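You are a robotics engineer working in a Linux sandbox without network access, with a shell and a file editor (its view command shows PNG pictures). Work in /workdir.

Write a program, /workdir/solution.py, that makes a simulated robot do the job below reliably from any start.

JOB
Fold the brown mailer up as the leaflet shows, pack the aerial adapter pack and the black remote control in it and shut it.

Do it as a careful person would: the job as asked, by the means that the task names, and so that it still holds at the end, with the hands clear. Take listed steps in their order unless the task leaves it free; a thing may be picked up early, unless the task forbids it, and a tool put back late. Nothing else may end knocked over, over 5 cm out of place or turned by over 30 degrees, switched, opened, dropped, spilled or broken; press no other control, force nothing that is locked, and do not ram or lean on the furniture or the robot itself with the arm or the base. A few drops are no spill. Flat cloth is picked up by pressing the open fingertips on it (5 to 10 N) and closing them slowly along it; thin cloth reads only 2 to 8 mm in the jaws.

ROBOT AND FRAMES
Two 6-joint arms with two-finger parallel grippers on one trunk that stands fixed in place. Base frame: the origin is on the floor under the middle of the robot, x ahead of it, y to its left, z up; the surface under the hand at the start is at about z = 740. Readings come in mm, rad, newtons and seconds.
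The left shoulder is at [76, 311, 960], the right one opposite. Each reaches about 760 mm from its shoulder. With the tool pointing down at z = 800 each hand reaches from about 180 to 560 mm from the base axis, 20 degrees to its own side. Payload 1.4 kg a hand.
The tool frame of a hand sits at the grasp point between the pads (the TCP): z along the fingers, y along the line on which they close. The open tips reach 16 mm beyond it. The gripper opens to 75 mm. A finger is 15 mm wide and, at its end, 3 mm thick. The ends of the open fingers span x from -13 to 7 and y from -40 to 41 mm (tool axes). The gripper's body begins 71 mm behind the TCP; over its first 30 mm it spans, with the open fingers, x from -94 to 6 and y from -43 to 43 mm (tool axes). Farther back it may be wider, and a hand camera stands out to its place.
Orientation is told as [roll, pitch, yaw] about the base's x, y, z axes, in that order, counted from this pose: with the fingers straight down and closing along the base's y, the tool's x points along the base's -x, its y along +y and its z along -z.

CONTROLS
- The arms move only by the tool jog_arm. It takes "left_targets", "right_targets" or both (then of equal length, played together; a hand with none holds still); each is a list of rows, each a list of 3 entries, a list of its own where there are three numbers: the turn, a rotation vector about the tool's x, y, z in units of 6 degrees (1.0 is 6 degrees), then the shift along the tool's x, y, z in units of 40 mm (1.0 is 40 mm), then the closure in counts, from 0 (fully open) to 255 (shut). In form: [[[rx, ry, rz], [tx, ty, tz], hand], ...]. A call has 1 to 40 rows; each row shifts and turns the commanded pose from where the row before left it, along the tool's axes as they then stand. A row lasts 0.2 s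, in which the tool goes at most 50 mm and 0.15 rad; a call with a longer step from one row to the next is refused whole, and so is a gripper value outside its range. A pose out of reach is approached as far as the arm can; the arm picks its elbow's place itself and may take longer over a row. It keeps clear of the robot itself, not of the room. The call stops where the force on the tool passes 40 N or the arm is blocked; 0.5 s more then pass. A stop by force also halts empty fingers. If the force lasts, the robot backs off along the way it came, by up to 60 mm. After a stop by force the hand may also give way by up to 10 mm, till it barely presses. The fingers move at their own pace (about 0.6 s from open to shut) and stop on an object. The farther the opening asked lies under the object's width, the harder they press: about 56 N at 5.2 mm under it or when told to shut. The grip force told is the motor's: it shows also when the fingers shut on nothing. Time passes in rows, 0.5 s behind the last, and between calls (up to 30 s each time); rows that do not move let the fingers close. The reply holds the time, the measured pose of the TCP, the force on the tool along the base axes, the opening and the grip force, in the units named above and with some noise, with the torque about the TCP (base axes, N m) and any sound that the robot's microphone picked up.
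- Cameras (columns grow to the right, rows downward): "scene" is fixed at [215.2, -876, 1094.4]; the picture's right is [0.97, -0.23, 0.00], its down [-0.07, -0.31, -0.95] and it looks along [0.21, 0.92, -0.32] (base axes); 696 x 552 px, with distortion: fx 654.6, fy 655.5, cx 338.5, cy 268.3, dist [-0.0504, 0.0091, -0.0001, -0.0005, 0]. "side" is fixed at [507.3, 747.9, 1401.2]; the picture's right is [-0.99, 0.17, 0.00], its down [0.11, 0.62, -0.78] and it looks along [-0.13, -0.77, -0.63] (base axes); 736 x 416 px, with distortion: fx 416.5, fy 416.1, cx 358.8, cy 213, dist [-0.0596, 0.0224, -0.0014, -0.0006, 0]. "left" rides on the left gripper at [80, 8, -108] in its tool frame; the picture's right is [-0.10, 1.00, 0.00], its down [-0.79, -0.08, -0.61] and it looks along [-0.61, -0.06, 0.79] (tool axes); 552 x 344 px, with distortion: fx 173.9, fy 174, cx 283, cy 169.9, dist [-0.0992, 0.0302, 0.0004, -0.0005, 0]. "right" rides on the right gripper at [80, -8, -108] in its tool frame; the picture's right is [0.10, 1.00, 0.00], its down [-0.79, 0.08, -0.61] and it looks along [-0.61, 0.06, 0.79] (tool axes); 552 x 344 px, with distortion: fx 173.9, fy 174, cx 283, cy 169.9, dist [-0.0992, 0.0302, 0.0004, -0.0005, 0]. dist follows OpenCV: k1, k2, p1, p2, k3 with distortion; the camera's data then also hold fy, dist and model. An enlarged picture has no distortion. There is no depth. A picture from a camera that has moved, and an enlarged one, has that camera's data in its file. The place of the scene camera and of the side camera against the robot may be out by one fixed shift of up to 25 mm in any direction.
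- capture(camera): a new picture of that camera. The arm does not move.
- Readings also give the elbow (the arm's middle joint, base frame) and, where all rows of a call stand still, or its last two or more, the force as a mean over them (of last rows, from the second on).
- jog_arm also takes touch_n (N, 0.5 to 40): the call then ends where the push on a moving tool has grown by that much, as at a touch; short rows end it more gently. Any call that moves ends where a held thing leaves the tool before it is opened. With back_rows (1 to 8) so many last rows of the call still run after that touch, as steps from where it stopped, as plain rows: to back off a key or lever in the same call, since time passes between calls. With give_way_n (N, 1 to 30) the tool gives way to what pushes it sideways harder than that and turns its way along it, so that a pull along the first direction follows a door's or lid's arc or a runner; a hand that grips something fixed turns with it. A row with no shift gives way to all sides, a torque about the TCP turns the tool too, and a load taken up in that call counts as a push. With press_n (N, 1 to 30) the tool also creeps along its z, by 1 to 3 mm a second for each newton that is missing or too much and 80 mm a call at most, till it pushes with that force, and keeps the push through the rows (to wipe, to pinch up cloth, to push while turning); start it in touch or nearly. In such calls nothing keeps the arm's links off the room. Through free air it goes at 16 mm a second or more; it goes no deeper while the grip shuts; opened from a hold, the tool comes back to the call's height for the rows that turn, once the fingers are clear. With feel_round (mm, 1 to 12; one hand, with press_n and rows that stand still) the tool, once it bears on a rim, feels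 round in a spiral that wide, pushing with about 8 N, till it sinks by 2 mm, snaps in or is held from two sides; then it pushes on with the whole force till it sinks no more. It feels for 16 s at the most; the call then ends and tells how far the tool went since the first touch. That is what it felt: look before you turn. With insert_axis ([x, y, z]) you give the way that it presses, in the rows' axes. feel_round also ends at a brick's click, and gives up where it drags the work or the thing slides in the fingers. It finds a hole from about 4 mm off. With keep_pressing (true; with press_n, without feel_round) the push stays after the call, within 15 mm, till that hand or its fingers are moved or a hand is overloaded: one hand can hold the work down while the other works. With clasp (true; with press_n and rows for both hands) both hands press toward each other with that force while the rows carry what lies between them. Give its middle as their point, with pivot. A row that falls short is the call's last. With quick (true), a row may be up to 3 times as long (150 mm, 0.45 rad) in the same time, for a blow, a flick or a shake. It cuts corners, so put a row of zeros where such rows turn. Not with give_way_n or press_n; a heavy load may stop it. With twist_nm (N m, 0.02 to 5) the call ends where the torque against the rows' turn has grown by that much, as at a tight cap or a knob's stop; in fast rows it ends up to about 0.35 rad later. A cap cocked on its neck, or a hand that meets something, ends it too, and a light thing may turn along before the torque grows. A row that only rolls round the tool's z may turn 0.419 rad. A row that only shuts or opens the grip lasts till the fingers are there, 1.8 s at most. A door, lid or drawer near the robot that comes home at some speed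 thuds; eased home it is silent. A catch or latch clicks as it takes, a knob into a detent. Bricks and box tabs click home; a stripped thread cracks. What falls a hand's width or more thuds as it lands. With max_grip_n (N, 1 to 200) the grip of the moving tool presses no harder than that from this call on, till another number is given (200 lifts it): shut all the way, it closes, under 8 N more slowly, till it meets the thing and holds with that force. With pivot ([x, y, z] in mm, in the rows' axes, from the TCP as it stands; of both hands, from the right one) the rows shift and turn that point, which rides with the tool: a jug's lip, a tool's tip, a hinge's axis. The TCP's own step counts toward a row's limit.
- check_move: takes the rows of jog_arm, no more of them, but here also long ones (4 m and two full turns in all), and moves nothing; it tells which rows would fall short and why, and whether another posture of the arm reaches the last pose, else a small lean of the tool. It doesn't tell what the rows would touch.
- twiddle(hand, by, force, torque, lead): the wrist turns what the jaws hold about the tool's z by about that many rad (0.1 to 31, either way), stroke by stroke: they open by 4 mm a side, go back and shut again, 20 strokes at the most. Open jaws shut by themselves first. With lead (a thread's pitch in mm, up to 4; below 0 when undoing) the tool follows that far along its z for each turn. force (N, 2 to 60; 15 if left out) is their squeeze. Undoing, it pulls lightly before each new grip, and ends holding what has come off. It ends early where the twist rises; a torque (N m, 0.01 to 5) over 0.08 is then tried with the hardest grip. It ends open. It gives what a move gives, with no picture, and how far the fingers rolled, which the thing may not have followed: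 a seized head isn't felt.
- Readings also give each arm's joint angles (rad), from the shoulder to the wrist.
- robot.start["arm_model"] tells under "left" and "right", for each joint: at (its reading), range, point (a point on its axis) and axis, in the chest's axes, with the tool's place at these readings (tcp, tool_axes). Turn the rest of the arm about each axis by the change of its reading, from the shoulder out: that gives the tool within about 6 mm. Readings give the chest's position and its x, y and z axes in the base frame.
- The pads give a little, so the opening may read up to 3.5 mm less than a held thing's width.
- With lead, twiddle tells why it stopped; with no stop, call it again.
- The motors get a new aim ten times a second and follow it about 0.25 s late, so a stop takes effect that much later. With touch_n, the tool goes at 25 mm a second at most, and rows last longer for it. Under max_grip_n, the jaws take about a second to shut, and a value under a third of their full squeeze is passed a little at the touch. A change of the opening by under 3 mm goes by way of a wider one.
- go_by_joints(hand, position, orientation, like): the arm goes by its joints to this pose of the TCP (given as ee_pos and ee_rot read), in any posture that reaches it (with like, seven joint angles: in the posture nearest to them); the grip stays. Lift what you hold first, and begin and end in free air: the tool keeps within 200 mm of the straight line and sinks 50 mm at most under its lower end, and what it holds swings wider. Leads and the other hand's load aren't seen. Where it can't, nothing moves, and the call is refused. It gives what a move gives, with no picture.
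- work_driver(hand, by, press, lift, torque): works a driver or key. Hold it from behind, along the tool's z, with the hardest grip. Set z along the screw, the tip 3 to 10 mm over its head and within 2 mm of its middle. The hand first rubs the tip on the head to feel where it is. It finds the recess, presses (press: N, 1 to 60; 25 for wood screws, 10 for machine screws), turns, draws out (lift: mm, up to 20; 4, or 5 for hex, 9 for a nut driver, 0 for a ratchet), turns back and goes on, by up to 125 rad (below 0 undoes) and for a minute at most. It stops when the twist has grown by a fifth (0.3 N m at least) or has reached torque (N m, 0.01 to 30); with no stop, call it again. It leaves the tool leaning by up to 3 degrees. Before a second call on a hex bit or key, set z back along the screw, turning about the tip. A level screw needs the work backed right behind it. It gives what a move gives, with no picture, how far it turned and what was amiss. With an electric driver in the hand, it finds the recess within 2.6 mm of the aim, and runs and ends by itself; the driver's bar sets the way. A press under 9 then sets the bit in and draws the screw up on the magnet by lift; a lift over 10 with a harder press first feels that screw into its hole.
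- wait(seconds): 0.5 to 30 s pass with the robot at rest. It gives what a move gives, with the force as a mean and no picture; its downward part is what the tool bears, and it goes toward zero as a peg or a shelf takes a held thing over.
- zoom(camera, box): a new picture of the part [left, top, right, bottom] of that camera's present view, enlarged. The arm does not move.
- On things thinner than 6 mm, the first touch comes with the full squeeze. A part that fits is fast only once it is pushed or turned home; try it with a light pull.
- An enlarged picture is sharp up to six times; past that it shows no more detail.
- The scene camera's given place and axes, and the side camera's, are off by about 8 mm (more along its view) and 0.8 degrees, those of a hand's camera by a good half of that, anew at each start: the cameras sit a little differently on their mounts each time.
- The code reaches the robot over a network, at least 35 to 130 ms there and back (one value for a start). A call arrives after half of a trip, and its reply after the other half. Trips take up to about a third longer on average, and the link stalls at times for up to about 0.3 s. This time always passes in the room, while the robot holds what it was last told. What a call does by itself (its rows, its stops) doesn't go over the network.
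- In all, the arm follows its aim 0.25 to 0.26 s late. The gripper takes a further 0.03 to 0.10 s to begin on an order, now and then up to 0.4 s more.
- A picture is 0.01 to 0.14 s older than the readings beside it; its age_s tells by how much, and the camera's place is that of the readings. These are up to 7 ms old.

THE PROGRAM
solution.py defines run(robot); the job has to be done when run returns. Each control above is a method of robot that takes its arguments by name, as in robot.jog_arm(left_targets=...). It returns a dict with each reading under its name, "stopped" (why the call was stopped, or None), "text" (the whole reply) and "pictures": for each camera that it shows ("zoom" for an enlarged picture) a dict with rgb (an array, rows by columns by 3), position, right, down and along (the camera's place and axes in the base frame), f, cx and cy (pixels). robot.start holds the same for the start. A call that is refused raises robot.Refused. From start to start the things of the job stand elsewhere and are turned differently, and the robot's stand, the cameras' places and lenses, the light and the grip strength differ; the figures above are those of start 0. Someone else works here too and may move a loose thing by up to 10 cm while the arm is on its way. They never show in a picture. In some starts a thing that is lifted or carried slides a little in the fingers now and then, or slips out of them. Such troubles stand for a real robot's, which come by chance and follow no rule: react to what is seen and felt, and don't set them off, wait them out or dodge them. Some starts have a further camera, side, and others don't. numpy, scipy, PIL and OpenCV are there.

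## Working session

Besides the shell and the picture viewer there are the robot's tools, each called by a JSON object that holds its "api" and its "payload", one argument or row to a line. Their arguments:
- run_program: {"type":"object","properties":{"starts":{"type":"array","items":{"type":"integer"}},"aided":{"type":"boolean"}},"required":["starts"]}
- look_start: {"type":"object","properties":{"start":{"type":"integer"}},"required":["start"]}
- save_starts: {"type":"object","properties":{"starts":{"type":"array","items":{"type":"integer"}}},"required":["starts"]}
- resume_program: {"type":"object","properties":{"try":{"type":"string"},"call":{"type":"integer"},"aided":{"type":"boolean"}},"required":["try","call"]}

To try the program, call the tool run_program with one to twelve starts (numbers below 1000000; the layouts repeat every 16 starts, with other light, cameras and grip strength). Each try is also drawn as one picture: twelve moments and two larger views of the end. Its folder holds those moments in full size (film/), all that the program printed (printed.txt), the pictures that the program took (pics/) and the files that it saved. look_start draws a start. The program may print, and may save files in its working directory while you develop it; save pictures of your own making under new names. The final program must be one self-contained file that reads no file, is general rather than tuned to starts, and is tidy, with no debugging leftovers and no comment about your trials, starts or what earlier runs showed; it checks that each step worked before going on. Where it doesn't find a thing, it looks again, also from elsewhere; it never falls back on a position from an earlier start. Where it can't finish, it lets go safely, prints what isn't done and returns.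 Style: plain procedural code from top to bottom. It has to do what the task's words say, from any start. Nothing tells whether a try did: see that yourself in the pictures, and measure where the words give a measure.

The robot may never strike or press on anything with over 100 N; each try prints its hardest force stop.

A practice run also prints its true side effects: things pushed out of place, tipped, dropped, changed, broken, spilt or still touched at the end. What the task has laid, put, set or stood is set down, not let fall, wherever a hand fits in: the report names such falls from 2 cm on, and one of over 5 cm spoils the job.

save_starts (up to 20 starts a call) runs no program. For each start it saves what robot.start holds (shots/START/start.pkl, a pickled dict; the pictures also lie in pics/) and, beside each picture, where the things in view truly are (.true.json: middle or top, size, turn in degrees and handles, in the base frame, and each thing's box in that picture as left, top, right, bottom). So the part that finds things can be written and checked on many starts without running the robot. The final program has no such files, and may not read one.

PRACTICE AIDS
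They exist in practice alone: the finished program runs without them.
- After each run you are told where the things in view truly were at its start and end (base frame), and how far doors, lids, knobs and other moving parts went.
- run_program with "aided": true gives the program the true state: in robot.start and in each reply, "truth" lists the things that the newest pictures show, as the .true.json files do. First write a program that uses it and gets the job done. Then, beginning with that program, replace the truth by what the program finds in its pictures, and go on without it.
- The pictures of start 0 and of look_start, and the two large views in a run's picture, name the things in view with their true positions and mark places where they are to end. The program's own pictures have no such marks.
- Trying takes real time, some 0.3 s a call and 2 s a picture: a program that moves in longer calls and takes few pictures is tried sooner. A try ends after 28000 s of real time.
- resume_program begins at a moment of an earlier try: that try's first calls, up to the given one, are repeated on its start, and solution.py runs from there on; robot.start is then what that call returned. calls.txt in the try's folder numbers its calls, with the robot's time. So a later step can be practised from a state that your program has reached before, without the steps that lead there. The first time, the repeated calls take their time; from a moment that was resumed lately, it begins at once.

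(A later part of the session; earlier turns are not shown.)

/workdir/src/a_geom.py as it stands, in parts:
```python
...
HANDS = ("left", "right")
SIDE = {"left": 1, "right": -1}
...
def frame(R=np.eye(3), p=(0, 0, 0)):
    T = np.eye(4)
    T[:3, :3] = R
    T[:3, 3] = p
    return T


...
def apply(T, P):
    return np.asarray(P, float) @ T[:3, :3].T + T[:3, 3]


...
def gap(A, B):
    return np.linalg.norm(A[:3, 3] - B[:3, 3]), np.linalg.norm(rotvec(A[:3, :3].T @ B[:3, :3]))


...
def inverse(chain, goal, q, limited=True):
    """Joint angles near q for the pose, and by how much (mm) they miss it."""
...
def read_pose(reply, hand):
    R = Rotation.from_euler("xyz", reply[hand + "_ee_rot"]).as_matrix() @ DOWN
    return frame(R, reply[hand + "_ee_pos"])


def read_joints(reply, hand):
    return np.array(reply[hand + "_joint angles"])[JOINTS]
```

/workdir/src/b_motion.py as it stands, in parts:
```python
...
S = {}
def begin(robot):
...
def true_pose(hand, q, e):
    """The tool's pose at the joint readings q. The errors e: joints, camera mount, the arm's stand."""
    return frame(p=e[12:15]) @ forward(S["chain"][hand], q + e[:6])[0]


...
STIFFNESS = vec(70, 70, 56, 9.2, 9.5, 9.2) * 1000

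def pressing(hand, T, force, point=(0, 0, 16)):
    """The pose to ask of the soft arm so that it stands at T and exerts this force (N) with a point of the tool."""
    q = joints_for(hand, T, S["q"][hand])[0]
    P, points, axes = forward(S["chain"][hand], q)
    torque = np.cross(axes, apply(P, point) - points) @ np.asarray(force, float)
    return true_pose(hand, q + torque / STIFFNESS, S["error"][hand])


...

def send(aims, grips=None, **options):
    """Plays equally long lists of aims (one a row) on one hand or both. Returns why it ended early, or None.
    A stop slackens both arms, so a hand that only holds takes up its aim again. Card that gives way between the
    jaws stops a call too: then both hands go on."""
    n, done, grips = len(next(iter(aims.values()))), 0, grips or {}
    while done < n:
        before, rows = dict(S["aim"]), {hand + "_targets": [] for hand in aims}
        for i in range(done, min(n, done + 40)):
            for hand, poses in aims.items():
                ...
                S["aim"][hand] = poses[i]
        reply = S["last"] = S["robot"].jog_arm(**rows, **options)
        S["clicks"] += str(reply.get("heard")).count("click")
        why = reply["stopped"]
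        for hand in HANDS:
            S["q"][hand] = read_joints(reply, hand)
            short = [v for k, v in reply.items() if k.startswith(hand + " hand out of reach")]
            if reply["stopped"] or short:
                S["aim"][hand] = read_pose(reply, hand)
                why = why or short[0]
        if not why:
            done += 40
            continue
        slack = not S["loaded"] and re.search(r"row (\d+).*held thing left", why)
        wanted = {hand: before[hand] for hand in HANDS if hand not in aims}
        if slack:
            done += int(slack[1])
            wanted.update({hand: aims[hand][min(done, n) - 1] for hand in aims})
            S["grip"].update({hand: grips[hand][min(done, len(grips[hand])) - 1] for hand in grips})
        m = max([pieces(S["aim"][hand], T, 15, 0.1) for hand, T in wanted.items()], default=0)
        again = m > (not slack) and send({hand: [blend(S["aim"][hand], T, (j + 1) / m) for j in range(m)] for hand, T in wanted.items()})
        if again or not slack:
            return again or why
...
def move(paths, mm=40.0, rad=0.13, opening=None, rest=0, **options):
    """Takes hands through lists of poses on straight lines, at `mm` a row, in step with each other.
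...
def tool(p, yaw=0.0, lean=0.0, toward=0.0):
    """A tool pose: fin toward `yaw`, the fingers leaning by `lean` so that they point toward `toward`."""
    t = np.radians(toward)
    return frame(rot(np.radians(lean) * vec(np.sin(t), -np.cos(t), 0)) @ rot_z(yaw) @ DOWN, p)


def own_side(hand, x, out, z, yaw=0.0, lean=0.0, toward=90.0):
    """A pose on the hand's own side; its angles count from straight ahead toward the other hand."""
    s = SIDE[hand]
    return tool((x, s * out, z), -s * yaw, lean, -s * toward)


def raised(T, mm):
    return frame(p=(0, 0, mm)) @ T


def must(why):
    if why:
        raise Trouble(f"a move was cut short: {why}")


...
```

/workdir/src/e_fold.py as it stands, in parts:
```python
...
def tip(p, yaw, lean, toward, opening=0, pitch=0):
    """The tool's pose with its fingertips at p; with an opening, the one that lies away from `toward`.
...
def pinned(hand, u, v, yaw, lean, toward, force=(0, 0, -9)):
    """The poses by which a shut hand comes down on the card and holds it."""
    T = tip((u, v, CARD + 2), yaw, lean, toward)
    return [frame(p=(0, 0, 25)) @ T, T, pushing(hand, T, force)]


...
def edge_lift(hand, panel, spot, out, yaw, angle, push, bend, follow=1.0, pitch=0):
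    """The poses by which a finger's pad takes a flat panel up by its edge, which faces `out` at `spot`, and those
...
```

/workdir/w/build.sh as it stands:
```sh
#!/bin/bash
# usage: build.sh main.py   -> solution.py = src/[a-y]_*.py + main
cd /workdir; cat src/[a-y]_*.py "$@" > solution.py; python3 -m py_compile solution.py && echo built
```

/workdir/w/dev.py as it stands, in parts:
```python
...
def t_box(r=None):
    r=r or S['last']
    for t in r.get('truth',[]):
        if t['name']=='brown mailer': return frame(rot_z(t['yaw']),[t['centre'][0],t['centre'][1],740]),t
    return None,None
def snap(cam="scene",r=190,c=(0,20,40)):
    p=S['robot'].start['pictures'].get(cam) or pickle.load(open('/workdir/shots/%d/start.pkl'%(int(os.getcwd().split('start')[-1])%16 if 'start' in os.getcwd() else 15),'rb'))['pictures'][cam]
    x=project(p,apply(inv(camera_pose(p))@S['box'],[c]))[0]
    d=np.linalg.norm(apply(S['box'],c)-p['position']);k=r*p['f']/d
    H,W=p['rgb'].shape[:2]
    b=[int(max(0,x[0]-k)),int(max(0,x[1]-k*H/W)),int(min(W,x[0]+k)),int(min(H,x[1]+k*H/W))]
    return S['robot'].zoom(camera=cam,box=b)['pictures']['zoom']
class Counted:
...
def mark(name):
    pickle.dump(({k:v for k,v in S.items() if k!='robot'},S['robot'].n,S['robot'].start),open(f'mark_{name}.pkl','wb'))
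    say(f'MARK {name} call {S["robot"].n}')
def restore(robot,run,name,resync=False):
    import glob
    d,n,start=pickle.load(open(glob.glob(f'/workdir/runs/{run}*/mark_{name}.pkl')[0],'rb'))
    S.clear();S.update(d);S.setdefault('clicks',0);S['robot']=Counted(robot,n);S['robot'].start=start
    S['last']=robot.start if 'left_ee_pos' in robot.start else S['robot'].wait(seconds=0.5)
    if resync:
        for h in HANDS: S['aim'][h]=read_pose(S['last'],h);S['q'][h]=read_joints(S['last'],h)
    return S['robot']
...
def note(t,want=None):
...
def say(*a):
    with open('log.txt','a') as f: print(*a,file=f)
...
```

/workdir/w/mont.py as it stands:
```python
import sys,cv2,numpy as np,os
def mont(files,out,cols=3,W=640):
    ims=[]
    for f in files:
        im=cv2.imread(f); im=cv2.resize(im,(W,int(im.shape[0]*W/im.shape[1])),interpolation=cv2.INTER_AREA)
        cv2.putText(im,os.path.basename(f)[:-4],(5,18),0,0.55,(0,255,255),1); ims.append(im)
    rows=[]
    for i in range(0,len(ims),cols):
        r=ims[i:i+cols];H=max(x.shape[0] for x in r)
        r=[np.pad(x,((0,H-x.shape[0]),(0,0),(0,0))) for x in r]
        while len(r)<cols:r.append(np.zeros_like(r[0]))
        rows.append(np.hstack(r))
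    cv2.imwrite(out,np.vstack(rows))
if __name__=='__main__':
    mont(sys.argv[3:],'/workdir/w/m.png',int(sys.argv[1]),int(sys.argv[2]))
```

{"api": "run_program", "payload": {
  "starts": [2],
  "aided": true
}}

```text
start 2: the program ran to its end; ended at 95 s after 35 calls; force stops 0; side effects: none; picture: runs/079_start2/film.png
truly, at the start (base frame, mm): brown mailer middle [319.0, 28.0, 741.0], turned -71.0 degrees; aerial adapter pack middle [335.0, -336.0, 750.0], turned -42.0 degrees; brown mailer inside top [323.0, 29.0, 743.0], turned -71.0 degrees; black remote control middle [403.0, 321.0, 749.0], turned -102.0 degrees; brown mailer left outer wall middle [278.0, 146.0, 741.0], turned to -0.0 degrees (shut 90.0, open 0.0); brown mailer left back ear middle [363.0, 165.0, 741.0], turned to 0.0 degrees (shut 90.0, open 0.0); brown mailer left wall top middle [267.0, 178.0, 741.0], turned to 0.0 degrees (shut 90.0, open 0.0); brown mailer left inner wall middle [255.0, 211.0, 741.0], turned to 0.0 degrees (shut 90.0, open 0.0); brown mailer left front ear middle [200.0, 107.0, 741.0], turned to -0.0 degrees (shut 90.0, open 0.0); brown mailer back wall middle [403.0, 57.0, 741.0], turned to -0.0 degrees (shut 90.0, open 0.0); brown mailer right front ear middle [276.0, -110.0, 741.0], turned to -0.0 degrees (shut 90.0, open 0.0); brown mailer front wall middle [237.0, -1.0, 741.0], turned to 0.0 degrees (shut 90.0, open 0.0); brown mailer left lid wing middle [450.0, 185.0, 741.0], turned to 0.0 degrees (shut 90.0, open 0.0); brown mailer right outer wall middle [361.0, -90.0, 741.0], turned to -0.0 degrees (shut 90.0, open 0.0); brown mailer right wall top middle [372.0, -123.0, 741.0], turned to 0.0 degrees (shut 90.0, open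 0.0); brown mailer lid middle [484.0, 85.0, 741.0], turned to -0.0 degrees (shut 90.0, open 0.0)
truly, at the end (base frame, mm): brown mailer middle [319.0, 29.0, 742.0], turned -71.0 degrees; aerial adapter pack middle [335.0, -336.0, 750.0], turned -42.0 degrees; brown mailer inside top [323.0, 30.0, 743.0], turned -71.0 degrees; black remote control middle [403.0, 321.0, 749.0], turned -102.0 degrees; brown mailer left inner wall middle [255.0, 212.0, 742.0], turned to -0.0 degrees (shut 90.0, open 0.0); brown mailer left wall top middle [267.0, 180.0, 742.0], turned to -0.0 degrees (shut 90.0, open 0.0); brown mailer left back ear middle [363.0, 166.0, 742.0], turned to 0.0 degrees (shut 90.0, open 0.0); brown mailer right inner wall middle [384.0, -154.0, 742.0], turned to -0.0 degrees (shut 90.0, open 0.0); brown mailer left outer wall middle [278.0, 147.0, 742.0], turned to 0.0 degrees (shut 90.0, open 0.0); brown mailer left lid wing middle [450.0, 186.0, 742.0], turned to 0.0 degrees (shut 90.0, open 0.0); brown mailer right wall top middle [372.0, -122.0, 742.0], turned to -0.0 degrees (shut 90.0, open 0.0); brown mailer right front ear middle [276.0, -108.0, 742.0], turned to 0.0 degrees (shut 90.0, open 0.0); brown mailer right outer wall middle [361.0, -89.0, 742.0], turned to 0.0 degrees (shut 90.0, open 0.0); brown mailer left front ear middle [200.0, 109.0, 742.0], turned to -0.0 degrees (shut 90.0, open 0.0); brown mailer back wall middle [403.0, 58.0, 742.0], turned to -0.0 degrees (shut 90.0, open 0.0); brown mailer lid middle [484.0, 87.0, 742.0], turned to 0.2 degrees (shut 90.0, open 0.0)
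truly, parts that move: brown mailer left outer wall turns from 90 (shut) to 0 (open) degrees: -0 at the start, -0 to -0 on the way, 0 at the end; brown mailer left back ear turns from 90 (shut) to 0 (open) degrees: 0 at the start, 0 to 0 on the way, 0 at the end; brown mailer left wall top turns from 90 (shut) to 0 (open) degrees: 0 at the start, 0 to 0 on the way, -0 at the end; brown mailer left inner wall turns from 90 (shut) to 0 (open) degrees: 0 at the start, 0 to 0 on the way, -0 at the end; brown mailer left front ear turns from 90 (shut) to 0 (open) degrees: -0 at the start, -0 to -0 on the way, -0 at the end; brown mailer back wall turns from 90 (shut) to 0 (open) degrees: -0 at the start, -0 to 0.1 on the way, -0 at the end; brown mailer right front ear turns from 90 (shut) to 0 (open) degrees: -0 at the start, -0 to -0 on the way, 0 at the end; brown mailer front wall turns from 90 (shut) to 0 (open) degrees: 0 at the start, 0 to 0.1 on the way, 0.1 at the end
```

```bash
cd /workdir; cat runs/079_start2/log.txt | sed 's/\[ */[/g; s/  */ /g' | cut -c1-190
```

```text
[319. 28. 740.]
touch t=3.0 gap 13 0.03 dq [-0. 1. 0. -1. 1. 0.] F [-1. -1. 4.] None
f14 want 85 0.26 t=7.1 gap 80 0.25 dq [0. 5. 3. 2. 12. -3.] F [1. -0. 19.] None
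f18 want 101 0.32 t=10.2 gap 100 0.32 dq [0. 6. 3. 3. 15. -4.] F [2. -1. 22.] None
f21 want 115 0.37 t=13.2 gap 112 0.37 dq [0. 7. 3. 4. 17. -4.] F [0. 0. 24.] None
f24 want 127 0.42 t=16.2 gap 125 0.41 dq [0. 8. 4. 4. 19. -5.] F [1. -0. 28.] None
f26 want 135 0.45 t=19.1 gap 132 0.45 dq [0. 8. 4. 5. 21. -5.] F [2. 0. 30.] None
f28 want 142 0.48 t=21.9 gap 142 0.48 dq [0. 9. 4. 5. 22. -5.] F [2. 1. 32.] None
f30 want 152 0.51 t=24.8 gap 151 0.51 dq [0. 9. 5. 5. 24. -6.] F [2. 1. 34.] None
f32 want 161 0.54 t=27.6 gap 160 0.55 dq [0. 10. 5. 6. 25. -6.] F [1. 0. 34.] None
f34 want 170 0.58 t=28.9 gap 0 0.00 dq [-0. 0. 0. -0. 0. -0.] F [-1. -1. 2.] stopped in row 4 (right hand): the arm was blocked
air t=32.8 gap 8 0.08 dq [-4. 1. -1. -0. -5. -5.] F [-1. 0. -2.] None
synced t=33.6 gap 1 0.00 dq [-0. -0. -0. -0. -0. -0.] F [-3. 0. -2.] None
time_s: 33.6 left_ee_pos: [309.9, 121.2, 951.6] left_ee_rot: [-0.002, 0.005, -0.004] left_wrist_force: [0.2, 0.3, -0.1] left_wrist_torque: [-0.01, 0.02, -0.05] left_width: 75.3 left_finger_f
air t=35.3 gap 2 0.01 dq [-0. -0. -0. -0. -0. -0.] F [-1. -0. -1.] None
touch t=38.3 gap 4 0.01 dq [-0. 0. 0. -1. 0. 0.] F [1. -1. 1.] None
f14 want 59 0.10 t=41.9 gap 56 0.10 dq [0. 5. 2. -3. 2. 0.] F [1. -0. 16.] None
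f18 want 72 0.13 t=45.0 gap 71 0.13 dq [-0. 7. 2. -3. 3. 0.] F [1. 0. 22.] None
f21 want 83 0.15 t=47.8 gap 83 0.15 dq [0. 8. 3. -4. 3. 0.] F [-1. 0. 24.] None
f24 want 94 0.17 t=50.7 gap 92 0.16 dq [0. 9. 3. -4. 4. 0.] F [-0. 1. 28.] None
f26 want 100 0.18 t=53.5 gap 98 0.17 dq [0. 9. 4. -5. 4. 0.] F [0. 0. 29.] None
f28 want 106 0.18 t=56.4 gap 102 0.18 dq [0. 10. 4. -5. 5. 0.] F [-0. -1. 32.] None
f30 want 110 0.19 t=57.6 gap 0 0.00 dq [0. 0. -0. -0. 0. -0.] F [0. -0. 0.] stopped in row 3 (left hand): the arm was blocked 
air t=61.9 gap 8 0.02 dq [-1. 0. -2. 2. -1. -1.] F [2. -1. 0.] None
synced t=62.7 gap 0 0.01 dq [-0. 0. -0. 0. -0. -0.] F [-2. -0. -1.] None
time_s: 62.7 left_ee_pos: [329.7, 299.9, 949.8] left_ee_rot: [0.005, -0.001, 0.002] left_wrist_force: [-1.8, -0.1, -0.7] left_wrist_torque: [0.04, 0.01, 0.05] left_width: 0.1 left_finger_for
air t=64.1 gap 2 0.01 dq [-0. -0. -0. -0. -0. -0.] F [0. 0. -2.] None
touch t=68.4 gap 7 0.01 dq [-0. 1. 0. -1. 0. -0.] F [-1. -1. 3.] None
f14 want 84 0.21 t=72.4 gap 79 0.21 dq [-0. 6. 3. 3. 2. -1.] F [1. 1. 18.] None
f18 want 101 0.27 t=75.5 gap 98 0.26 dq [-0. 7. 4. 4. 2. -1.] F [1. 0. 22.] None
f21 want 114 0.31 t=78.5 gap 112 0.30 dq [-0. 8. 4. 5. 2. -1.] F [2. 0. 25.] None
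f24 want 127 0.35 t=81.5 gap 124 0.34 dq [-0. 9. 5. 6. 3. -1.] F [-1. -0. 27.] None
f26 want 134 0.37 t=84.4 gap 132 0.37 dq [-0. 9. 5. 6. 3. -1.] F [1. 1. 29.] None
f28 want 142 0.40 t=87.2 gap 142 0.40 dq [-0. 10. 6. 7. 3. -1.] F [1. 2. 30.] None
f30 want 152 0.43 t=88.4 gap 0 0.00 dq [-0. 0. -0. 0. -0. 0.] F [-1. -1. 3.] stopped in row 3 (right hand): the arm was blocked
air t=92.6 gap 4 0.04 dq [-1. -1. 0. -1. -2. -1.] F [-0. 1. -0.] None
synced t=93.4 gap 2 0.01 dq [-0. -1. 0. -0. -0. -0.] F [1. 0. -0.] None
time_s: 93.4 left_ee_pos: [329.4, 300.4, 948.8] left_ee_rot: [0.005, 0.004, 0.0] left_wrist_force: [0.5, -1.0, 0.2] left_wrist_torque: [0.0, -0.01, -0.03] left_width: 0.1 left_finger_force: 
air t=94.9 gap 2 0.01 dq [0. -0. -0. 0. -0. 0.] F [-2. -0. -1.] None
MARK end call 35
```

```bash
cd /workdir; python3 - <<'EOF'
import re
p='src/b_motion.py';s=open(p).read()
s=s.replace('''def send(aims, grips=None, **options):''','''def stay(hand):
    """A stop leaves the arm's aim unknown, so this sets it to where the arm stands."""
    now = S["last"]
    S["aim"][hand] = read_pose(now, hand)
    try:
        S["last"] = S["robot"].go_by_joints(hand=hand, position=list(now[hand + "_ee_pos"]),
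                                            orientation=list(now[hand + "_ee_rot"]), like=list(now[hand + "_joint angles"]))
    except S["robot"].Refused as e:
        say("stay refused", hand, str(e)[:150])


def send(aims, grips=None, **options):''')
s=s.replace('''                S["aim"][hand] = read_pose(reply, hand)
                why = why or short[0]
''','''                stay(hand)
                why = why or short[0]
''')
s=s.replace('''        if not why:
            done += 40
            continue
''','''        if not why:
            done += 40
            continue
        say("   stop:", why[:110])
''')
s=s.replace('''    torque = np.cross(axes, apply(P, point) - points) @ np.asarray(force, float)
    return true_pose(hand, q + torque / STIFFNESS, S["error"][hand])''','''    give = np.cross(axes, apply(P, point) - points) @ np.asarray(force, float) / STIFFNESS
    return true_pose(hand, q + give * most / max(most, np.abs(give[:3]).max()), S["error"][hand])''')
s=s.replace('def pressing(hand, T, force, point=(0, 0, 16)):','def pressing(hand, T, force, point=(0, 0, 16), most=0.15):')
s=s.replace('''exerts this force (N) with a point of the tool."""''','''exerts this force (N) with a point of the tool.
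    No large joint is asked to give way by more than `most` (rad): the arm would count as blocked."""''')
open(p,'w').write(s)
EOF
cat > w/x1.py <<'EOF'
def main(robot):
    n=int(os.getcwd().split('start')[-1])
    if n!=2:
        robot=restore(robot,f'078_start{n}','placed')
        folder, holder = HANDS if S["box"][1, 1] > 0 else HANDS[::-1]
        S["flip"] = SIDE[folder]
        lift, leave = edge_lift(folder, "lid", (-98, 216.3), 110, 20, 29, 11, 2)
        hold = pinned(holder, -52, 95, 0, 48, 90, (-1, 3, -24))
        must(move({holder: [frame(p=(0, 0, 30)) @ hold[0]], folder: [frame(p=(0, 0, 30)) @ lift[0]]}, opening={holder: 0, folder: 62}))
        must(move({holder: hold}, mm=20))
        must(move({folder: lift[:5]}, mm=10)); note("push")
        must(move({folder: lift[5:]}, mm=8)); note("up")
        must(move({folder: leave + [tip((-60, 310, 90), 0, 10, -90)]}, mm=25))
        away, hold = hold[1::-1], pinned(holder, -15, -26, 0, 58, 90, (0, 1, -22))
        must(move({holder: away + hold, folder: [tip((0, 320, 70), 0, 30, -90), tip((0, 320, 40), 0, 55, -90), tip((0, 305, 10), 0, 55, -90)]},
                  mm=20, opening={folder: 0}))
        note("held");mark('held')
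        under = [(272, 10, 55), (252, 36, 72), (212, 74, 82), (172, 60, 82), (152, 48, 82), (140, 68, 80), (120, 88, 80), (100, 60, 78)]
        for v,w,lean in under:
            must(move({folder: [tip((0, v, w), 0, lean, -90)]}, mm=15)); note("under");snap('side' if 'side' in robot.start['pictures'] else 'scene',r=200,c=(0,130,50))
        return
    robot=Counted(robot);begin(robot)
    B=t_box(robot.start)[0]
    S['box']=B
    def st(t,h):
        r=S['last'];d,a=gap(S['aim'][h],read_pose(r,h));dq=inverse(S['chain'][h],S['aim'][h],S['q'][h],limited=False)[0]-read_joints(r,h)
        say(f"{t} t={r['time_s']:.1f} gap {d:.0f} {a:.2f} dq {np.round(np.degrees(dq))} F {np.round(r[h+'_wrist_force'])} {str(r['stopped'])[:50]} {r[h+'_ee_pos']}")
    for h,pose in (('right',(380,30,741,0,45)),('left',(400,0,741,0,0))):
        T=own_side(h,*pose)@frame(p=(0,0,-16))
        move({h:[raised(T,120),raised(T,20),T]},opening={h:0},mm=25);st('touch',h)
        move({h:[pressing(h,T,(0,0,-30))]},mm=12,rest=4);st('clamped',h)
        move({h:[pressing(h,T,(0,0,-36),most=1)]},mm=12,rest=10);st('blocked',h)
        move({h:[raised(T,120),own_side(h,330,300,950)]},mm=25);st('air',h)
EOF
w/build.sh w/dev.py w/x1.py
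```

```text
built
```

{"api": "run_program", "payload": {
  "starts": [2],
  "aided": true
}}

```text
start 2: the program ran to its end; ended at 28 s after 12 calls; force stops 1, the hardest at 40 N; side effects: none; picture: runs/080_start2/film.png
truly, at the start (base frame, mm): brown mailer middle [319.0, 28.0, 741.0], turned -71.0 degrees; aerial adapter pack middle [335.0, -336.0, 750.0], turned -42.0 degrees; brown mailer inside top [323.0, 29.0, 743.0], turned -71.0 degrees; black remote control middle [403.0, 321.0, 749.0], turned -102.0 degrees; brown mailer left outer wall middle [278.0, 146.0, 741.0], turned to -0.0 degrees (shut 90.0, open 0.0); brown mailer left back ear middle [363.0, 165.0, 741.0], turned to 0.0 degrees (shut 90.0, open 0.0); brown mailer left wall top middle [267.0, 178.0, 741.0], turned to 0.0 degrees (shut 90.0, open 0.0); brown mailer left inner wall middle [255.0, 211.0, 741.0], turned to 0.0 degrees (shut 90.0, open 0.0); brown mailer left front ear middle [200.0, 107.0, 741.0], turned to -0.0 degrees (shut 90.0, open 0.0); brown mailer back wall middle [403.0, 57.0, 741.0], turned to -0.0 degrees (shut 90.0, open 0.0); brown mailer right front ear middle [276.0, -110.0, 741.0], turned to -0.0 degrees (shut 90.0, open 0.0); brown mailer front wall middle [237.0, -1.0, 741.0], turned to 0.0 degrees (shut 90.0, open 0.0); brown mailer left lid wing middle [450.0, 185.0, 741.0], turned to 0.0 degrees (shut 90.0, open 0.0); brown mailer right outer wall middle [361.0, -90.0, 741.0], turned to -0.0 degrees (shut 90.0, open 0.0); brown mailer right wall top middle [372.0, -123.0, 741.0], turned to 0.0 degrees (shut 90.0, open 0.0); brown mailer lid middle [484.0, 85.0, 741.0], turned to -0.0 degrees (shut 90.0, open 0.0)
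truly, at the end (base frame, mm): brown mailer middle [319.0, 29.0, 742.0], turned -71.0 degrees; aerial adapter pack middle [335.0, -336.0, 750.0], turned -42.0 degrees; brown mailer inside top [323.0, 30.0, 743.0], turned -71.0 degrees; black remote control middle [403.0, 321.0, 749.0], turned -102.0 degrees; brown mailer left inner wall middle [255.0, 212.0, 742.0], turned to -0.0 degrees (shut 90.0, open 0.0); brown mailer left wall top middle [267.0, 180.0, 742.0], turned to -0.0 degrees (shut 90.0, open 0.0); brown mailer left back ear middle [363.0, 166.0, 742.0], turned to 0.0 degrees (shut 90.0, open 0.0); brown mailer right inner wall middle [384.0, -154.0, 742.0], turned to -0.0 degrees (shut 90.0, open 0.0); brown mailer left outer wall middle [278.0, 147.0, 742.0], turned to 0.0 degrees (shut 90.0, open 0.0); brown mailer left lid wing middle [450.0, 186.0, 742.0], turned to -0.0 degrees (shut 90.0, open 0.0); brown mailer right wall top middle [372.0, -122.0, 742.0], turned to -0.0 degrees (shut 90.0, open 0.0); brown mailer right front ear middle [276.0, -108.0, 742.0], turned to 0.0 degrees (shut 90.0, open 0.0); brown mailer right outer wall middle [361.0, -89.0, 742.0], turned to 0.1 degrees (shut 90.0, open 0.0); brown mailer left front ear middle [200.0, 109.0, 742.0], turned to -0.0 degrees (shut 90.0, open 0.0); brown mailer back wall middle [403.0, 58.0, 741.0], turned to 0.0 degrees (shut 90.0, open 0.0); brown mailer lid middle [484.0, 87.0, 742.0], turned to 0.0 degrees (shut 90.0, open 0.0)
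truly, parts that move: brown mailer left outer wall turns from 90 (shut) to 0 (open) degrees: -0 at the start, -0 to -0 on the way, 0 at the end; brown mailer left back ear turns from 90 (shut) to 0 (open) degrees: 0 at the start, 0 to 0 on the way, 0 at the end; brown mailer left wall top turns from 90 (shut) to 0 (open) degrees: 0 at the start, 0 to 0 on the way, -0 at the end; brown mailer left inner wall turns from 90 (shut) to 0 (open) degrees: 0 at the start, 0 to 0 on the way, -0 at the end; brown mailer left front ear turns from 90 (shut) to 0 (open) degrees: -0 at the start, -0 to -0 on the way, -0 at the end; brown mailer back wall turns from 90 (shut) to 0 (open) degrees: -0 at the start, -0 to 0.1 on the way, 0 at the end; brown mailer right front ear turns from 90 (shut) to 0 (open) degrees: -0 at the start, -0 to -0 on the way, 0 at the end; brown mailer front wall turns from 90 (shut) to 0 (open) degrees: 0 at the start, 0 to 0.1 on the way, 0.1 at the end
```

{"api": "resume_program", "payload": {
  "try": "078_start17",
  "call": 51,
  "aided": true
}}

```text
start 17: the program ran to its end; ended at 130 s after 22 calls; force stops 0; side effects: kit box is still touched; kit box lid is still touched; picture: runs/081_start17/film.png
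truly, at the start (base frame, mm): brown mailer middle [410.0, -27.0, 741.0], turned -64.0 degrees; aerial adapter pack middle [354.0, -286.0, 750.0], turned -69.0 degrees; brown mailer inside top [413.0, -25.0, 743.0], turned -64.0 degrees; black remote control middle [441.0, 231.0, 749.0], turned 148.0 degrees; brown mailer right front ear middle [381.0, -168.0, 741.0], turned to -0.0 degrees (shut 90.0, open 0.0); brown mailer front wall middle [330.0, -64.0, 741.0], turned to 0.0 degrees (shut 90.0, open 0.0); brown mailer right outer wall middle [463.0, -139.0, 741.0], turned to -0.0 degrees (shut 90.0, open 0.0); brown mailer right wall top middle [478.0, -171.0, 741.0], turned to 0.0 degrees (shut 90.0, open 0.0); brown mailer right inner wall middle [493.0, -202.0, 741.0], turned to 0.0 degrees (shut 90.0, open 0.0); brown mailer right back ear middle [537.0, -93.0, 741.0], turned to 0.0 degrees (shut 90.0, open 0.0); brown mailer back wall middle [489.0, 11.0, 741.0], turned to -0.0 degrees (shut 90.0, open 0.0); brown mailer left front ear middle [282.0, 40.0, 741.0], turned to -0.0 degrees (shut 90.0, open 0.0); brown mailer left outer wall middle [356.0, 86.0, 741.0], turned to -0.0 degrees (shut 90.0, open 0.0); brown mailer right lid wing middle [613.0, -46.0, 741.0], turned to 0.0 degrees (shut 90.0, open 0.0); brown mailer left wall top middle [341.0, 118.0, 741.0], turned to 0.0 degrees (shut 90.0, open 0.0); brown mailer left back ear middle [438.0, 115.0, 741.0], turned to 0.0 degrees (shut 90.0, open 0.0)
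truly, at the end (base frame, mm): brown mailer middle [410.0, -81.0, 741.0], turned 3.0 degrees; aerial adapter pack middle [402.0, -422.0, 750.0], turned 0.0 degrees; brown mailer inside top [410.0, -77.0, 743.0], turned 3.0 degrees; black remote control middle [399.0, 424.0, 749.0], turned 90.0 degrees; brown mailer lid middle [404.0, 32.0, 835.0], turned to 43.9 degrees (shut 90.0, open 0.0); brown mailer front wall middle [415.0, -168.0, 742.0], turned to 0.2 degrees (shut 90.0, open 0.0); brown mailer back wall middle [406.0, 0.0, 761.0], turned to 38.7 degrees (shut 90.0, open 0.0); brown mailer tuck flap middle [404.0, 42.0, 917.0], turned to 0.8 degrees (shut 90.0, open 0.0); brown mailer right lid wing middle [510.0, 37.0, 836.0], turned to 0.4 degrees (shut 90.0, open 0.0); brown mailer left front ear middle [300.0, -173.0, 742.0], turned to 1.1 degrees (shut 90.0, open 0.0); brown mailer left lid wing middle [299.0, 26.0, 836.0], turned to 1.1 degrees (shut 90.0, open 0.0); brown mailer left outer wall middle [285.0, -87.0, 742.0], turned to 0.1 degrees (shut 90.0, open 0.0); brown mailer right back ear middle [521.0, 5.0, 760.0], turned to 0.4 degrees (shut 90.0, open 0.0); brown mailer left back ear middle [291.0, -7.0, 760.0], turned to 0.3 degrees (shut 90.0, open 0.0); brown mailer right front ear middle [529.0, -161.0, 742.0], turned to 0.5 degrees (shut 90.0, open 0.0); brown mailer right outer wall middle [535.0, -74.0, 741.0], turned to 0.0 degrees (shut 90.0, open 0.0)
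truly, parts that move: brown mailer right front ear turns from 90 (shut) to 0 (open) degrees: -0 at the start, -0 to 0.5 on the way, 0.5 at the end; brown mailer front wall turns from 90 (shut) to 0 (open) degrees: 0 at the start, 0 to 0.2 on the way, 0.2 at the end; brown mailer right outer wall turns from 90 (shut) to 0 (open) degrees: -0 at the start, -0 to 0.1 on the way, 0 at the end; brown mailer right wall top turns from 90 (shut) to 0 (open) degrees: 0 at the start, -0.1 to 0 on the way, -0 at the end; brown mailer right inner wall turns from 90 (shut) to 0 (open) degrees: 0 at the start, 0 to 0 on the way, 0 at the end; brown mailer right back ear turns from 90 (shut) to 0 (open) degrees: 0 at the start, 0 to 0.4 on the way, 0.4 at the end; brown mailer back wall turns from 90 (shut) to 0 (open) degrees: -0 at the start, -0 to 38.7 on the way, 38.7 at the end; brown mailer left front ear turns from 90 (shut) to 0 (open) degrees: -0 at the start, -0 to 1.2 on the way, 1.1 at the end
```

```bash
cd /workdir; cat runs/080_start2/log.txt runs/081*/log.txt | sed 's/\[ */[/g; s/  */ /g' | cut -c1-190; cd runs/081*; python3 /workdir/w/mont.py 4 400 $(ls pics/*zoom.png | tail -8)
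```

```text
touch t=3.1 gap 13 0.02 dq [-0. 2. 0. -1. 1. -0.] F [-1. -1. 5.] None [381.4, -37.4, 764.5]
clamped t=7.2 gap 142 0.47 dq [-0. 9. 5. 5. 21. -5.] F [1. 0. 31.] None [375.9, -43.3, 751.0]
 stop: stopped in row 5 (right hand): the force on the tool passed its limit at 40 N (the readings are from after the
blocked t=10.4 gap 2 0.01 dq [0. 0. -0. 0. 0. -0.] F [-2. 0. 1.] None [376.0, -37.7, 765.6]
air t=14.3 gap 2 0.01 dq [-0. -0. -0. -0. 0. -0.] F [1. 2. 0.] None [329.6, -298.7, 948.9]
touch t=17.4 gap 3 0.01 dq [0. -0. 1. -1. 0. 0.] F [-0. 0. 2.] None [401.3, -1.0, 759.9]
clamped t=20.4 gap 93 0.16 dq [0. 9. 3. -4. 4. 0.] F [-0. 1. 29.] None [399.0, 1.8, 755.7]
 stop: stopped in row 5 (left hand): the arm was blocked (hand on something outside); the commanded pose is now the m
blocked t=23.5 gap 1 0.01 dq [0. 0. -0. 1. 0. 0.] F [0. 0. -0.] None [393.0, 2.1, 760.6]
air t=27.8 gap 1 0.01 dq [-0. 0. -0. 0. -1. -0.] F [1. -1. 1.] None [329.6, 300.6, 949.1]
MARK end call 12
push t=108 L[-83 185 4]F[-4 9 5]w63g5 R[-60 91 -3]F[1 -4 27]w0g43 off0,1,0,z1,t0 
up t=110 L[-84 169 45]F[-7 13 4]w63g6 off0,1,0,z1,t0 lid=34 wing-=5
held t=119 L[1 307 11]F[0 1 1]w0g41 R[-17 -27 -2]F[1 -2 24]w0g44 off0,1,0,z0,t0 lid=9
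MARK held call 57
under t=121 L[-1 273 8]F[-1 1 0]w0g42 off0,1,0,z0,t0 wing-=1
under t=122 L[0 255 35]F[-1 2 1]w0g41 off0,1,0,z0,t0 lid=17
under t=124 L[0 214 67]F[1 2 -2]w0g41 off0,1,0,z0,t0 back=9 lid=23
under t=125 L[0 173 62]F[0 2 1]w0g41 off0,1,0,z0,t0 lid=36
under t=126 L[3 154 47]F[-1 3 0]w0g42 off0,1,0,z0,t0 
under t=127 L[1 142 60]F[0 2 -2]w0g42 off0,1,0,z0,t0 back=19
under t=129 L[1 123 82]F[-1 3 -2]w0g42 off0,1,0,z0,t0 back=34
under t=130 L[4 108 71]F[-2 5 3]w0g42 off0,1,0,z0,t0 back=39 lid=44
MARK end call 73
```

View /workdir/w/m.png

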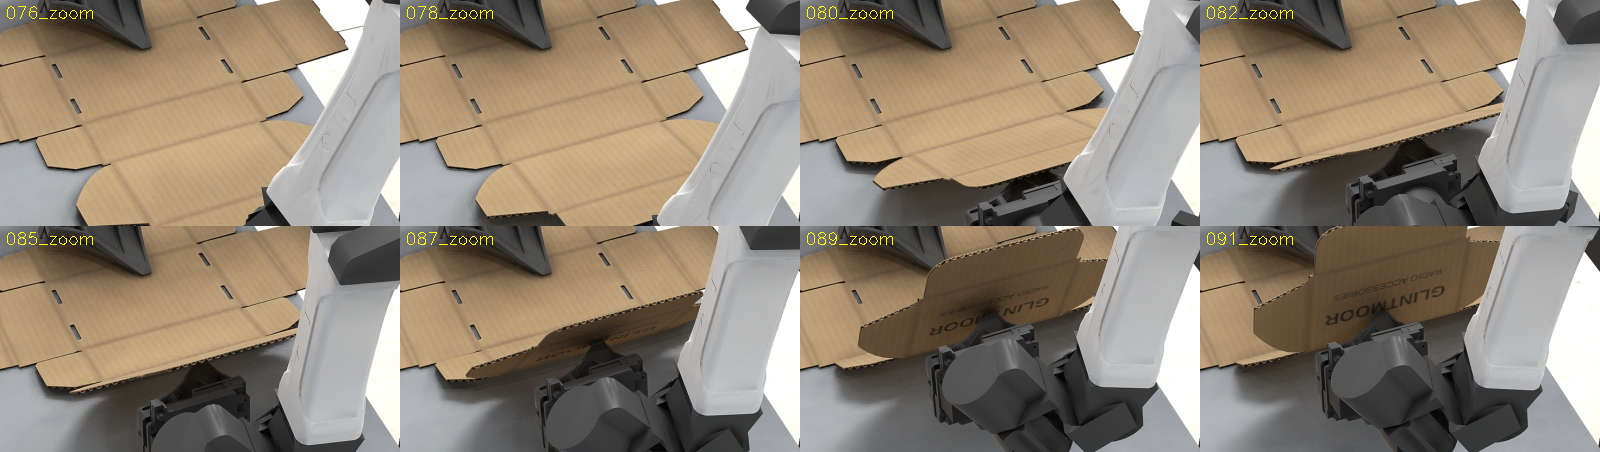

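```bash
cd /workdir; cat src/a_geom.py; sed -n '/^def search_mailer/,$p' src/c_vision.py | head -150
```

```text
import re

import numpy as np
import cv2
from scipy.optimize import least_squares
from scipy.spatial.transform import Rotation

# ---------------------------------------------------------------- frames

HANDS = ("left", "right")
SIDE = {"left": 1, "right": -1}
OTHER = {"left": "right", "right": "left"}
TABLE = 740.0
DOWN = np.diag([-1.0, 1.0, -1.0])


def vec(*a):
    return np.array(a, float)


def unit(v):
    v = np.asarray(v, float)
    return v / np.linalg.norm(v)


def rot(rv):
    return cv2.Rodrigues(np.asarray(rv, float))[0]


def rotvec(R):
    return Rotation.from_matrix(R).as_rotvec()


def rot_z(deg):
    return rot([0, 0, np.radians(deg)])


def frame(R=np.eye(3), p=(0, 0, 0)):
    T = np.eye(4)
    T[:3, :3] = R
    T[:3, 3] = p
    return T


def inv(T):
    return frame(T[:3, :3].T, -T[:3, :3].T @ T[:3, 3])


def apply(T, P):
    return np.asarray(P, float) @ T[:3, :3].T + T[:3, 3]


def turn_about(point, axis, rad):
    R = rot(np.asarray(axis, float) * rad)
    return frame(R, point - R @ point)


def twist(x):
    return frame(rot(x[3:6]), x[:3])


def blend(A, B, t):
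    R = A[:3, :3] @ rot(t * rotvec(A[:3, :3].T @ B[:3, :3]))
    return frame(R, A[:3, 3] + t * (B[:3, 3] - A[:3, 3]))


def gap(A, B):
    return np.linalg.norm(A[:3, 3] - B[:3, 3]), np.linalg.norm(rotvec(A[:3, :3].T @ B[:3, :3]))


def yaw_of(T):
    return np.degrees(np.arctan2(T[1, 0], T[0, 0]))


def wrap(deg):
    return (deg + 180.0) % 360.0 - 180.0


# ---------------------------------------------------------------- the mailer
# Its frame: u along the floor's long side, v from the front wall to the lid, w up from the table.

CARD = 3.0


def mirrored(half):
    return half + [(-u, v) for u, v in half[::-1]]


def make_panels():
    """name: (parent, a point on the crease, the crease's axis, outline in the flat blank)"""
    notch = [(11.2, -119.4), (9.7, -113.8), (5.6, -109.7), (0.1, -108.4)]
    tuck = [(77.2, 229), (77.2, 263.5), (75.2, 272.4), (70.3, 279.2), (63.3, 283.7), (55, 285.3)]
    panels = {
        "floor": (None, None, None, mirrored([(93.3, -56.5), (93.3, 56.5)])),
        "front": ("floor", (0, -56.5), (-1, 0), mirrored([(90.2, -56.5), (90.2, -119.4)] + notch)),
        "back": ("floor", (0, 56.5), (1, 0), mirrored([(90.2, 56.5), (90.2, 119.4)])),
        "lid": ("back", (0, 119.4), (1, 0), mirrored([(82, 119.4), (82, 229)])),
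        "tuck": ("lid", (0, 229), (1, 0), mirrored(tuck)),
    }
    ear = [(90.2, 59.8), (138.7, 59.8), (142.3, 63.6), (142.3, 101.6), (117.7, 115.3), (90.2, 117.2)]
    outer = [(93.3, 56.3), (99.3, 57.8), (156.3, 57.8)]
    inner = [(163.2, 53.6), (223.5, 50.7), (223.5, 40.6), (226.5, 38.6), (226.5, 20.8), (223.5, 18.8)]
    wing = [(82, 122), (90.2, 123.2), (100, 127.4), (109.2, 134.2), (117.8, 143), (135.2, 168.2),
            (135.2, 203), (82, 222)]
    for s, tag in ((1, "+"), (-1, "-")):
        def side(points):
            return [(s * u, v) for u, v in points]

        def both(points):
            return side(points + [(u, -v) for u, v in points[::-1]])
        axis = (0, -s)
        panels["front ear" + tag] = ("front", (s * 90.0, 0), axis, side([(u, -v) for u, v in ear]))
        panels["back ear" + tag] = ("back", (s * 90.0, 0), axis, side(ear))
        panels["outer" + tag] = ("floor", (s * 93.3, 0), axis, both(outer))
        panels["top" + tag] = ("outer" + tag, (s * 156.3, 0), axis, both([(156.3, 53.8), (163.2, 53.6)]))
        panels["inner" + tag] = ("top" + tag, (s * 163.2, 0), axis, both(inner))
        panels["wing" + tag] = ("lid", (s * 82.0, 0), axis, side(wing))
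    return panels


PANELS = make_panels()
SLOTS = [[(s * 84.6, t * 18.0), (s * 89.2, t * 18.0), (s * 89.2, t * 41.7), (s * 84.6, t * 41.7)]
         for s in (1, -1) for t in (1, -1)]


def panel_frames(angles):
    """Where each panel is, in the mailer's frame, with the creases at these angles (degrees)."""
    out = {}
    for name, (parent, point, axis, _) in PANELS.items():
        if parent is None:
            out[name] = np.eye(4)
        else:
            hinge = turn_about(vec(*point, CARD / 2), vec(*axis, 0), np.radians(angles.get(name, 0.0)))
            out[name] = out[parent] @ hinge
    return out


# ---------------------------------------------------------------- the arms

JOINTS = [0, 1, 3, 4, 5, 6]


def arm_chain(start, hand):
    m = start["arm_model"][hand]
    chest = vec(0, 0, 960.0)
    return {"at": np.array(m["at"])[JOINTS], "range": np.array(m["range"])[JOINTS],
            "point": np.array(m["point"])[JOINTS] + chest,
            "axis": np.array([unit(m["axis"][j]) for j in JOINTS]),
            "tool": frame(Rotation.from_matrix(np.array(m["tool_axes"]).T).as_matrix(), m["tcp"] + chest)}


def forward(chain, q):
    """The tool's pose, and the joints' points and axes, at the joint angles q."""
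    T = np.eye(4)
    points, axes = [], []
    for j in range(6):
        points.append(T[:3, :3] @ chain["point"][j] + T[:3, 3])
        axes.append(T[:3, :3] @ chain["axis"][j])
        T = T @ turn_about(chain["point"][j], chain["axis"][j], q[j] - chain["at"][j])
    return T @ chain["tool"], np.array(points), np.array(axes)


def inverse(chain, goal, q, limited=True):
    """Joint angles near q for the pose, and by how much (mm) they miss it."""
    q = np.array(q, float)
    for _ in range(60):
        T, points, axes = forward(chain, q)
        e = np.r_[goal[:3, 3] - T[:3, 3], 200 * rotvec(goal[:3, :3] @ T[:3, :3].T)]
        if np.linalg.norm(e) < 0.02:
            break
        J = np.vstack([np.cross(axes, T[:3, 3] - points).T, 200 * axes.T])
        step = np.linalg.solve(J.T @ J + 20 * np.eye(6), J.T @ e)
        q += step * min(1.0, 0.4 / np.abs(step).max())
        if limited:
            q = np.clip(q, chain["range"][:, 0], chain["range"][:, 1])
    return q, np.linalg.norm(e)


def read_pose(reply, hand):
    R = Rotation.from_euler("xyz", reply[hand + "_ee_rot"]).as_matrix() @ DOWN
    return frame(R, reply[hand + "_ee_pos"])


def read_joints(reply, hand):
    return np.array(reply[hand + "_joint angles"])[JOINTS]
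def search_mailer(pics, B, angles, ranges):
    """Moves the mailer and turns the creases in `ranges` till it covers the card in the pictures best."""
    angles = dict(angles)
    best = overlap(pics, B, angles)
    for size in (16, 8, 4):
        for name, (low, high) in ranges.items():
            tried = np.arange(low, high + 1, 8.0) if size == 16 else np.clip(angles.get(name, 0) + vec(-size, size) / 2, low, high)
            for angle in tried:
                score = overlap(pics, B, {**angles, name: angle})
                if score > best + 2:
                    best, angles[name] = score, angle
        for _ in range(8):
            shifts = [B @ frame(rot_z(s * d[2] * size / 3), s * size * vec(*d[:2], 0)) for d in np.eye(3) for s in (1, -1)]
            scores = [overlap(pics, C, angles) for C in shifts]
            if max(scores) < best + 2:
                break
            best, B = max(scores), shifts[int(np.argmax(scores))]
    return B, angles


def outline_seen(pic, view, frames):
    """For each panel, the points of its edge that border on something else than card in this picture."""
    mask = silhouette(view, frames).astype(np.float32)
    out = {}
    for name, (points, normals) in PANEL_EDGES.items():
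        V = view @ frames[name]
        face = CARD * (inv(V)[2, 3] > CARD / 2)
        points, normals = np.c_[points, np.full(len(points), face)], np.c_[normals, np.zeros(len(points))]
        along = np.cross((0, 0, 1.0), normals)
        plain, across = edge_pixels(PLAIN, V, points, normals, along)
        free = sample(mask, plain + 2.5 * across) < 0.2
        px, across = edge_pixels(pic, V, points, normals, along)
        free &= np.isfinite(sample(pic["brown"], px))
        if free.any():
            out[name] = (points[free], px[free], across[free])
    return out


def fit_mailer(pics, B, angles, free, reaches=(10, 8, 5, 3, 3, 2)):
    """Fits the mailer's place and the creases named in `free` to its outline. Also tells the share that fits."""
    sd = np.r_[20, 20, 8, np.full(len(free), 10.0), np.tile(np.r_[3 * [0.6], 3 * [0.004]], len(pics))]
    n = 3 + len(free)

    def state(x):
        x = x * sd
        now = {**angles, **{name: angles.get(name, 0.0) + d for name, d in zip(free, x[3:n])}}
        return B @ frame(rot_z(x[2]), (*x[:2], 0)), now, [pic["pose"] @ twist(d) for pic, d in zip(pics, x[n:].reshape(-1, 6))]

    x, share = np.zeros(len(sd)), 0.0
    for reach in reaches:
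        placed, now, cameras = state(x)
        frames = panel_frames(now)
        edges = [(i, name, *edge) for i, pic in enumerate(pics)
                 for name, edge in outline_seen(pic, inv(cameras[i]) @ placed, frames).items()]
        if not edges:
            break
        miss = np.concatenate([find_edges(pics[i], px, across, reach) for i, _, _, px, across in edges])

        def shifts(y):
            placed, now, cameras = state(y)
            frames, views = panel_frames(now), [inv(C) @ placed for C in cameras]
            return np.concatenate([((project(pics[i], apply(views[i] @ frames[name], points)) - px) * across).sum(1)
                                   for i, name, points, px, across in edges])
        ok = np.isfinite(miss)
        share = np.mean(np.abs(np.nan_to_num(miss, nan=9)) < 1.3)
        J, miss, d = np.nan_to_num(slope(shifts, x, np.full(len(x), 1e-3))[1][ok]), miss[ok], np.zeros(len(x))
        for _ in range(6):
            weight = 0.3 / (1 + ((miss - J @ d) / max(0.6, reach / 5)) ** 2)
            H = J.T @ (J * weight[:, None]) + np.eye(len(x))
            d = np.linalg.solve(H, J.T @ (weight * miss) - x)
        x = x + d
    return (*state(x)[:2], share)
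```

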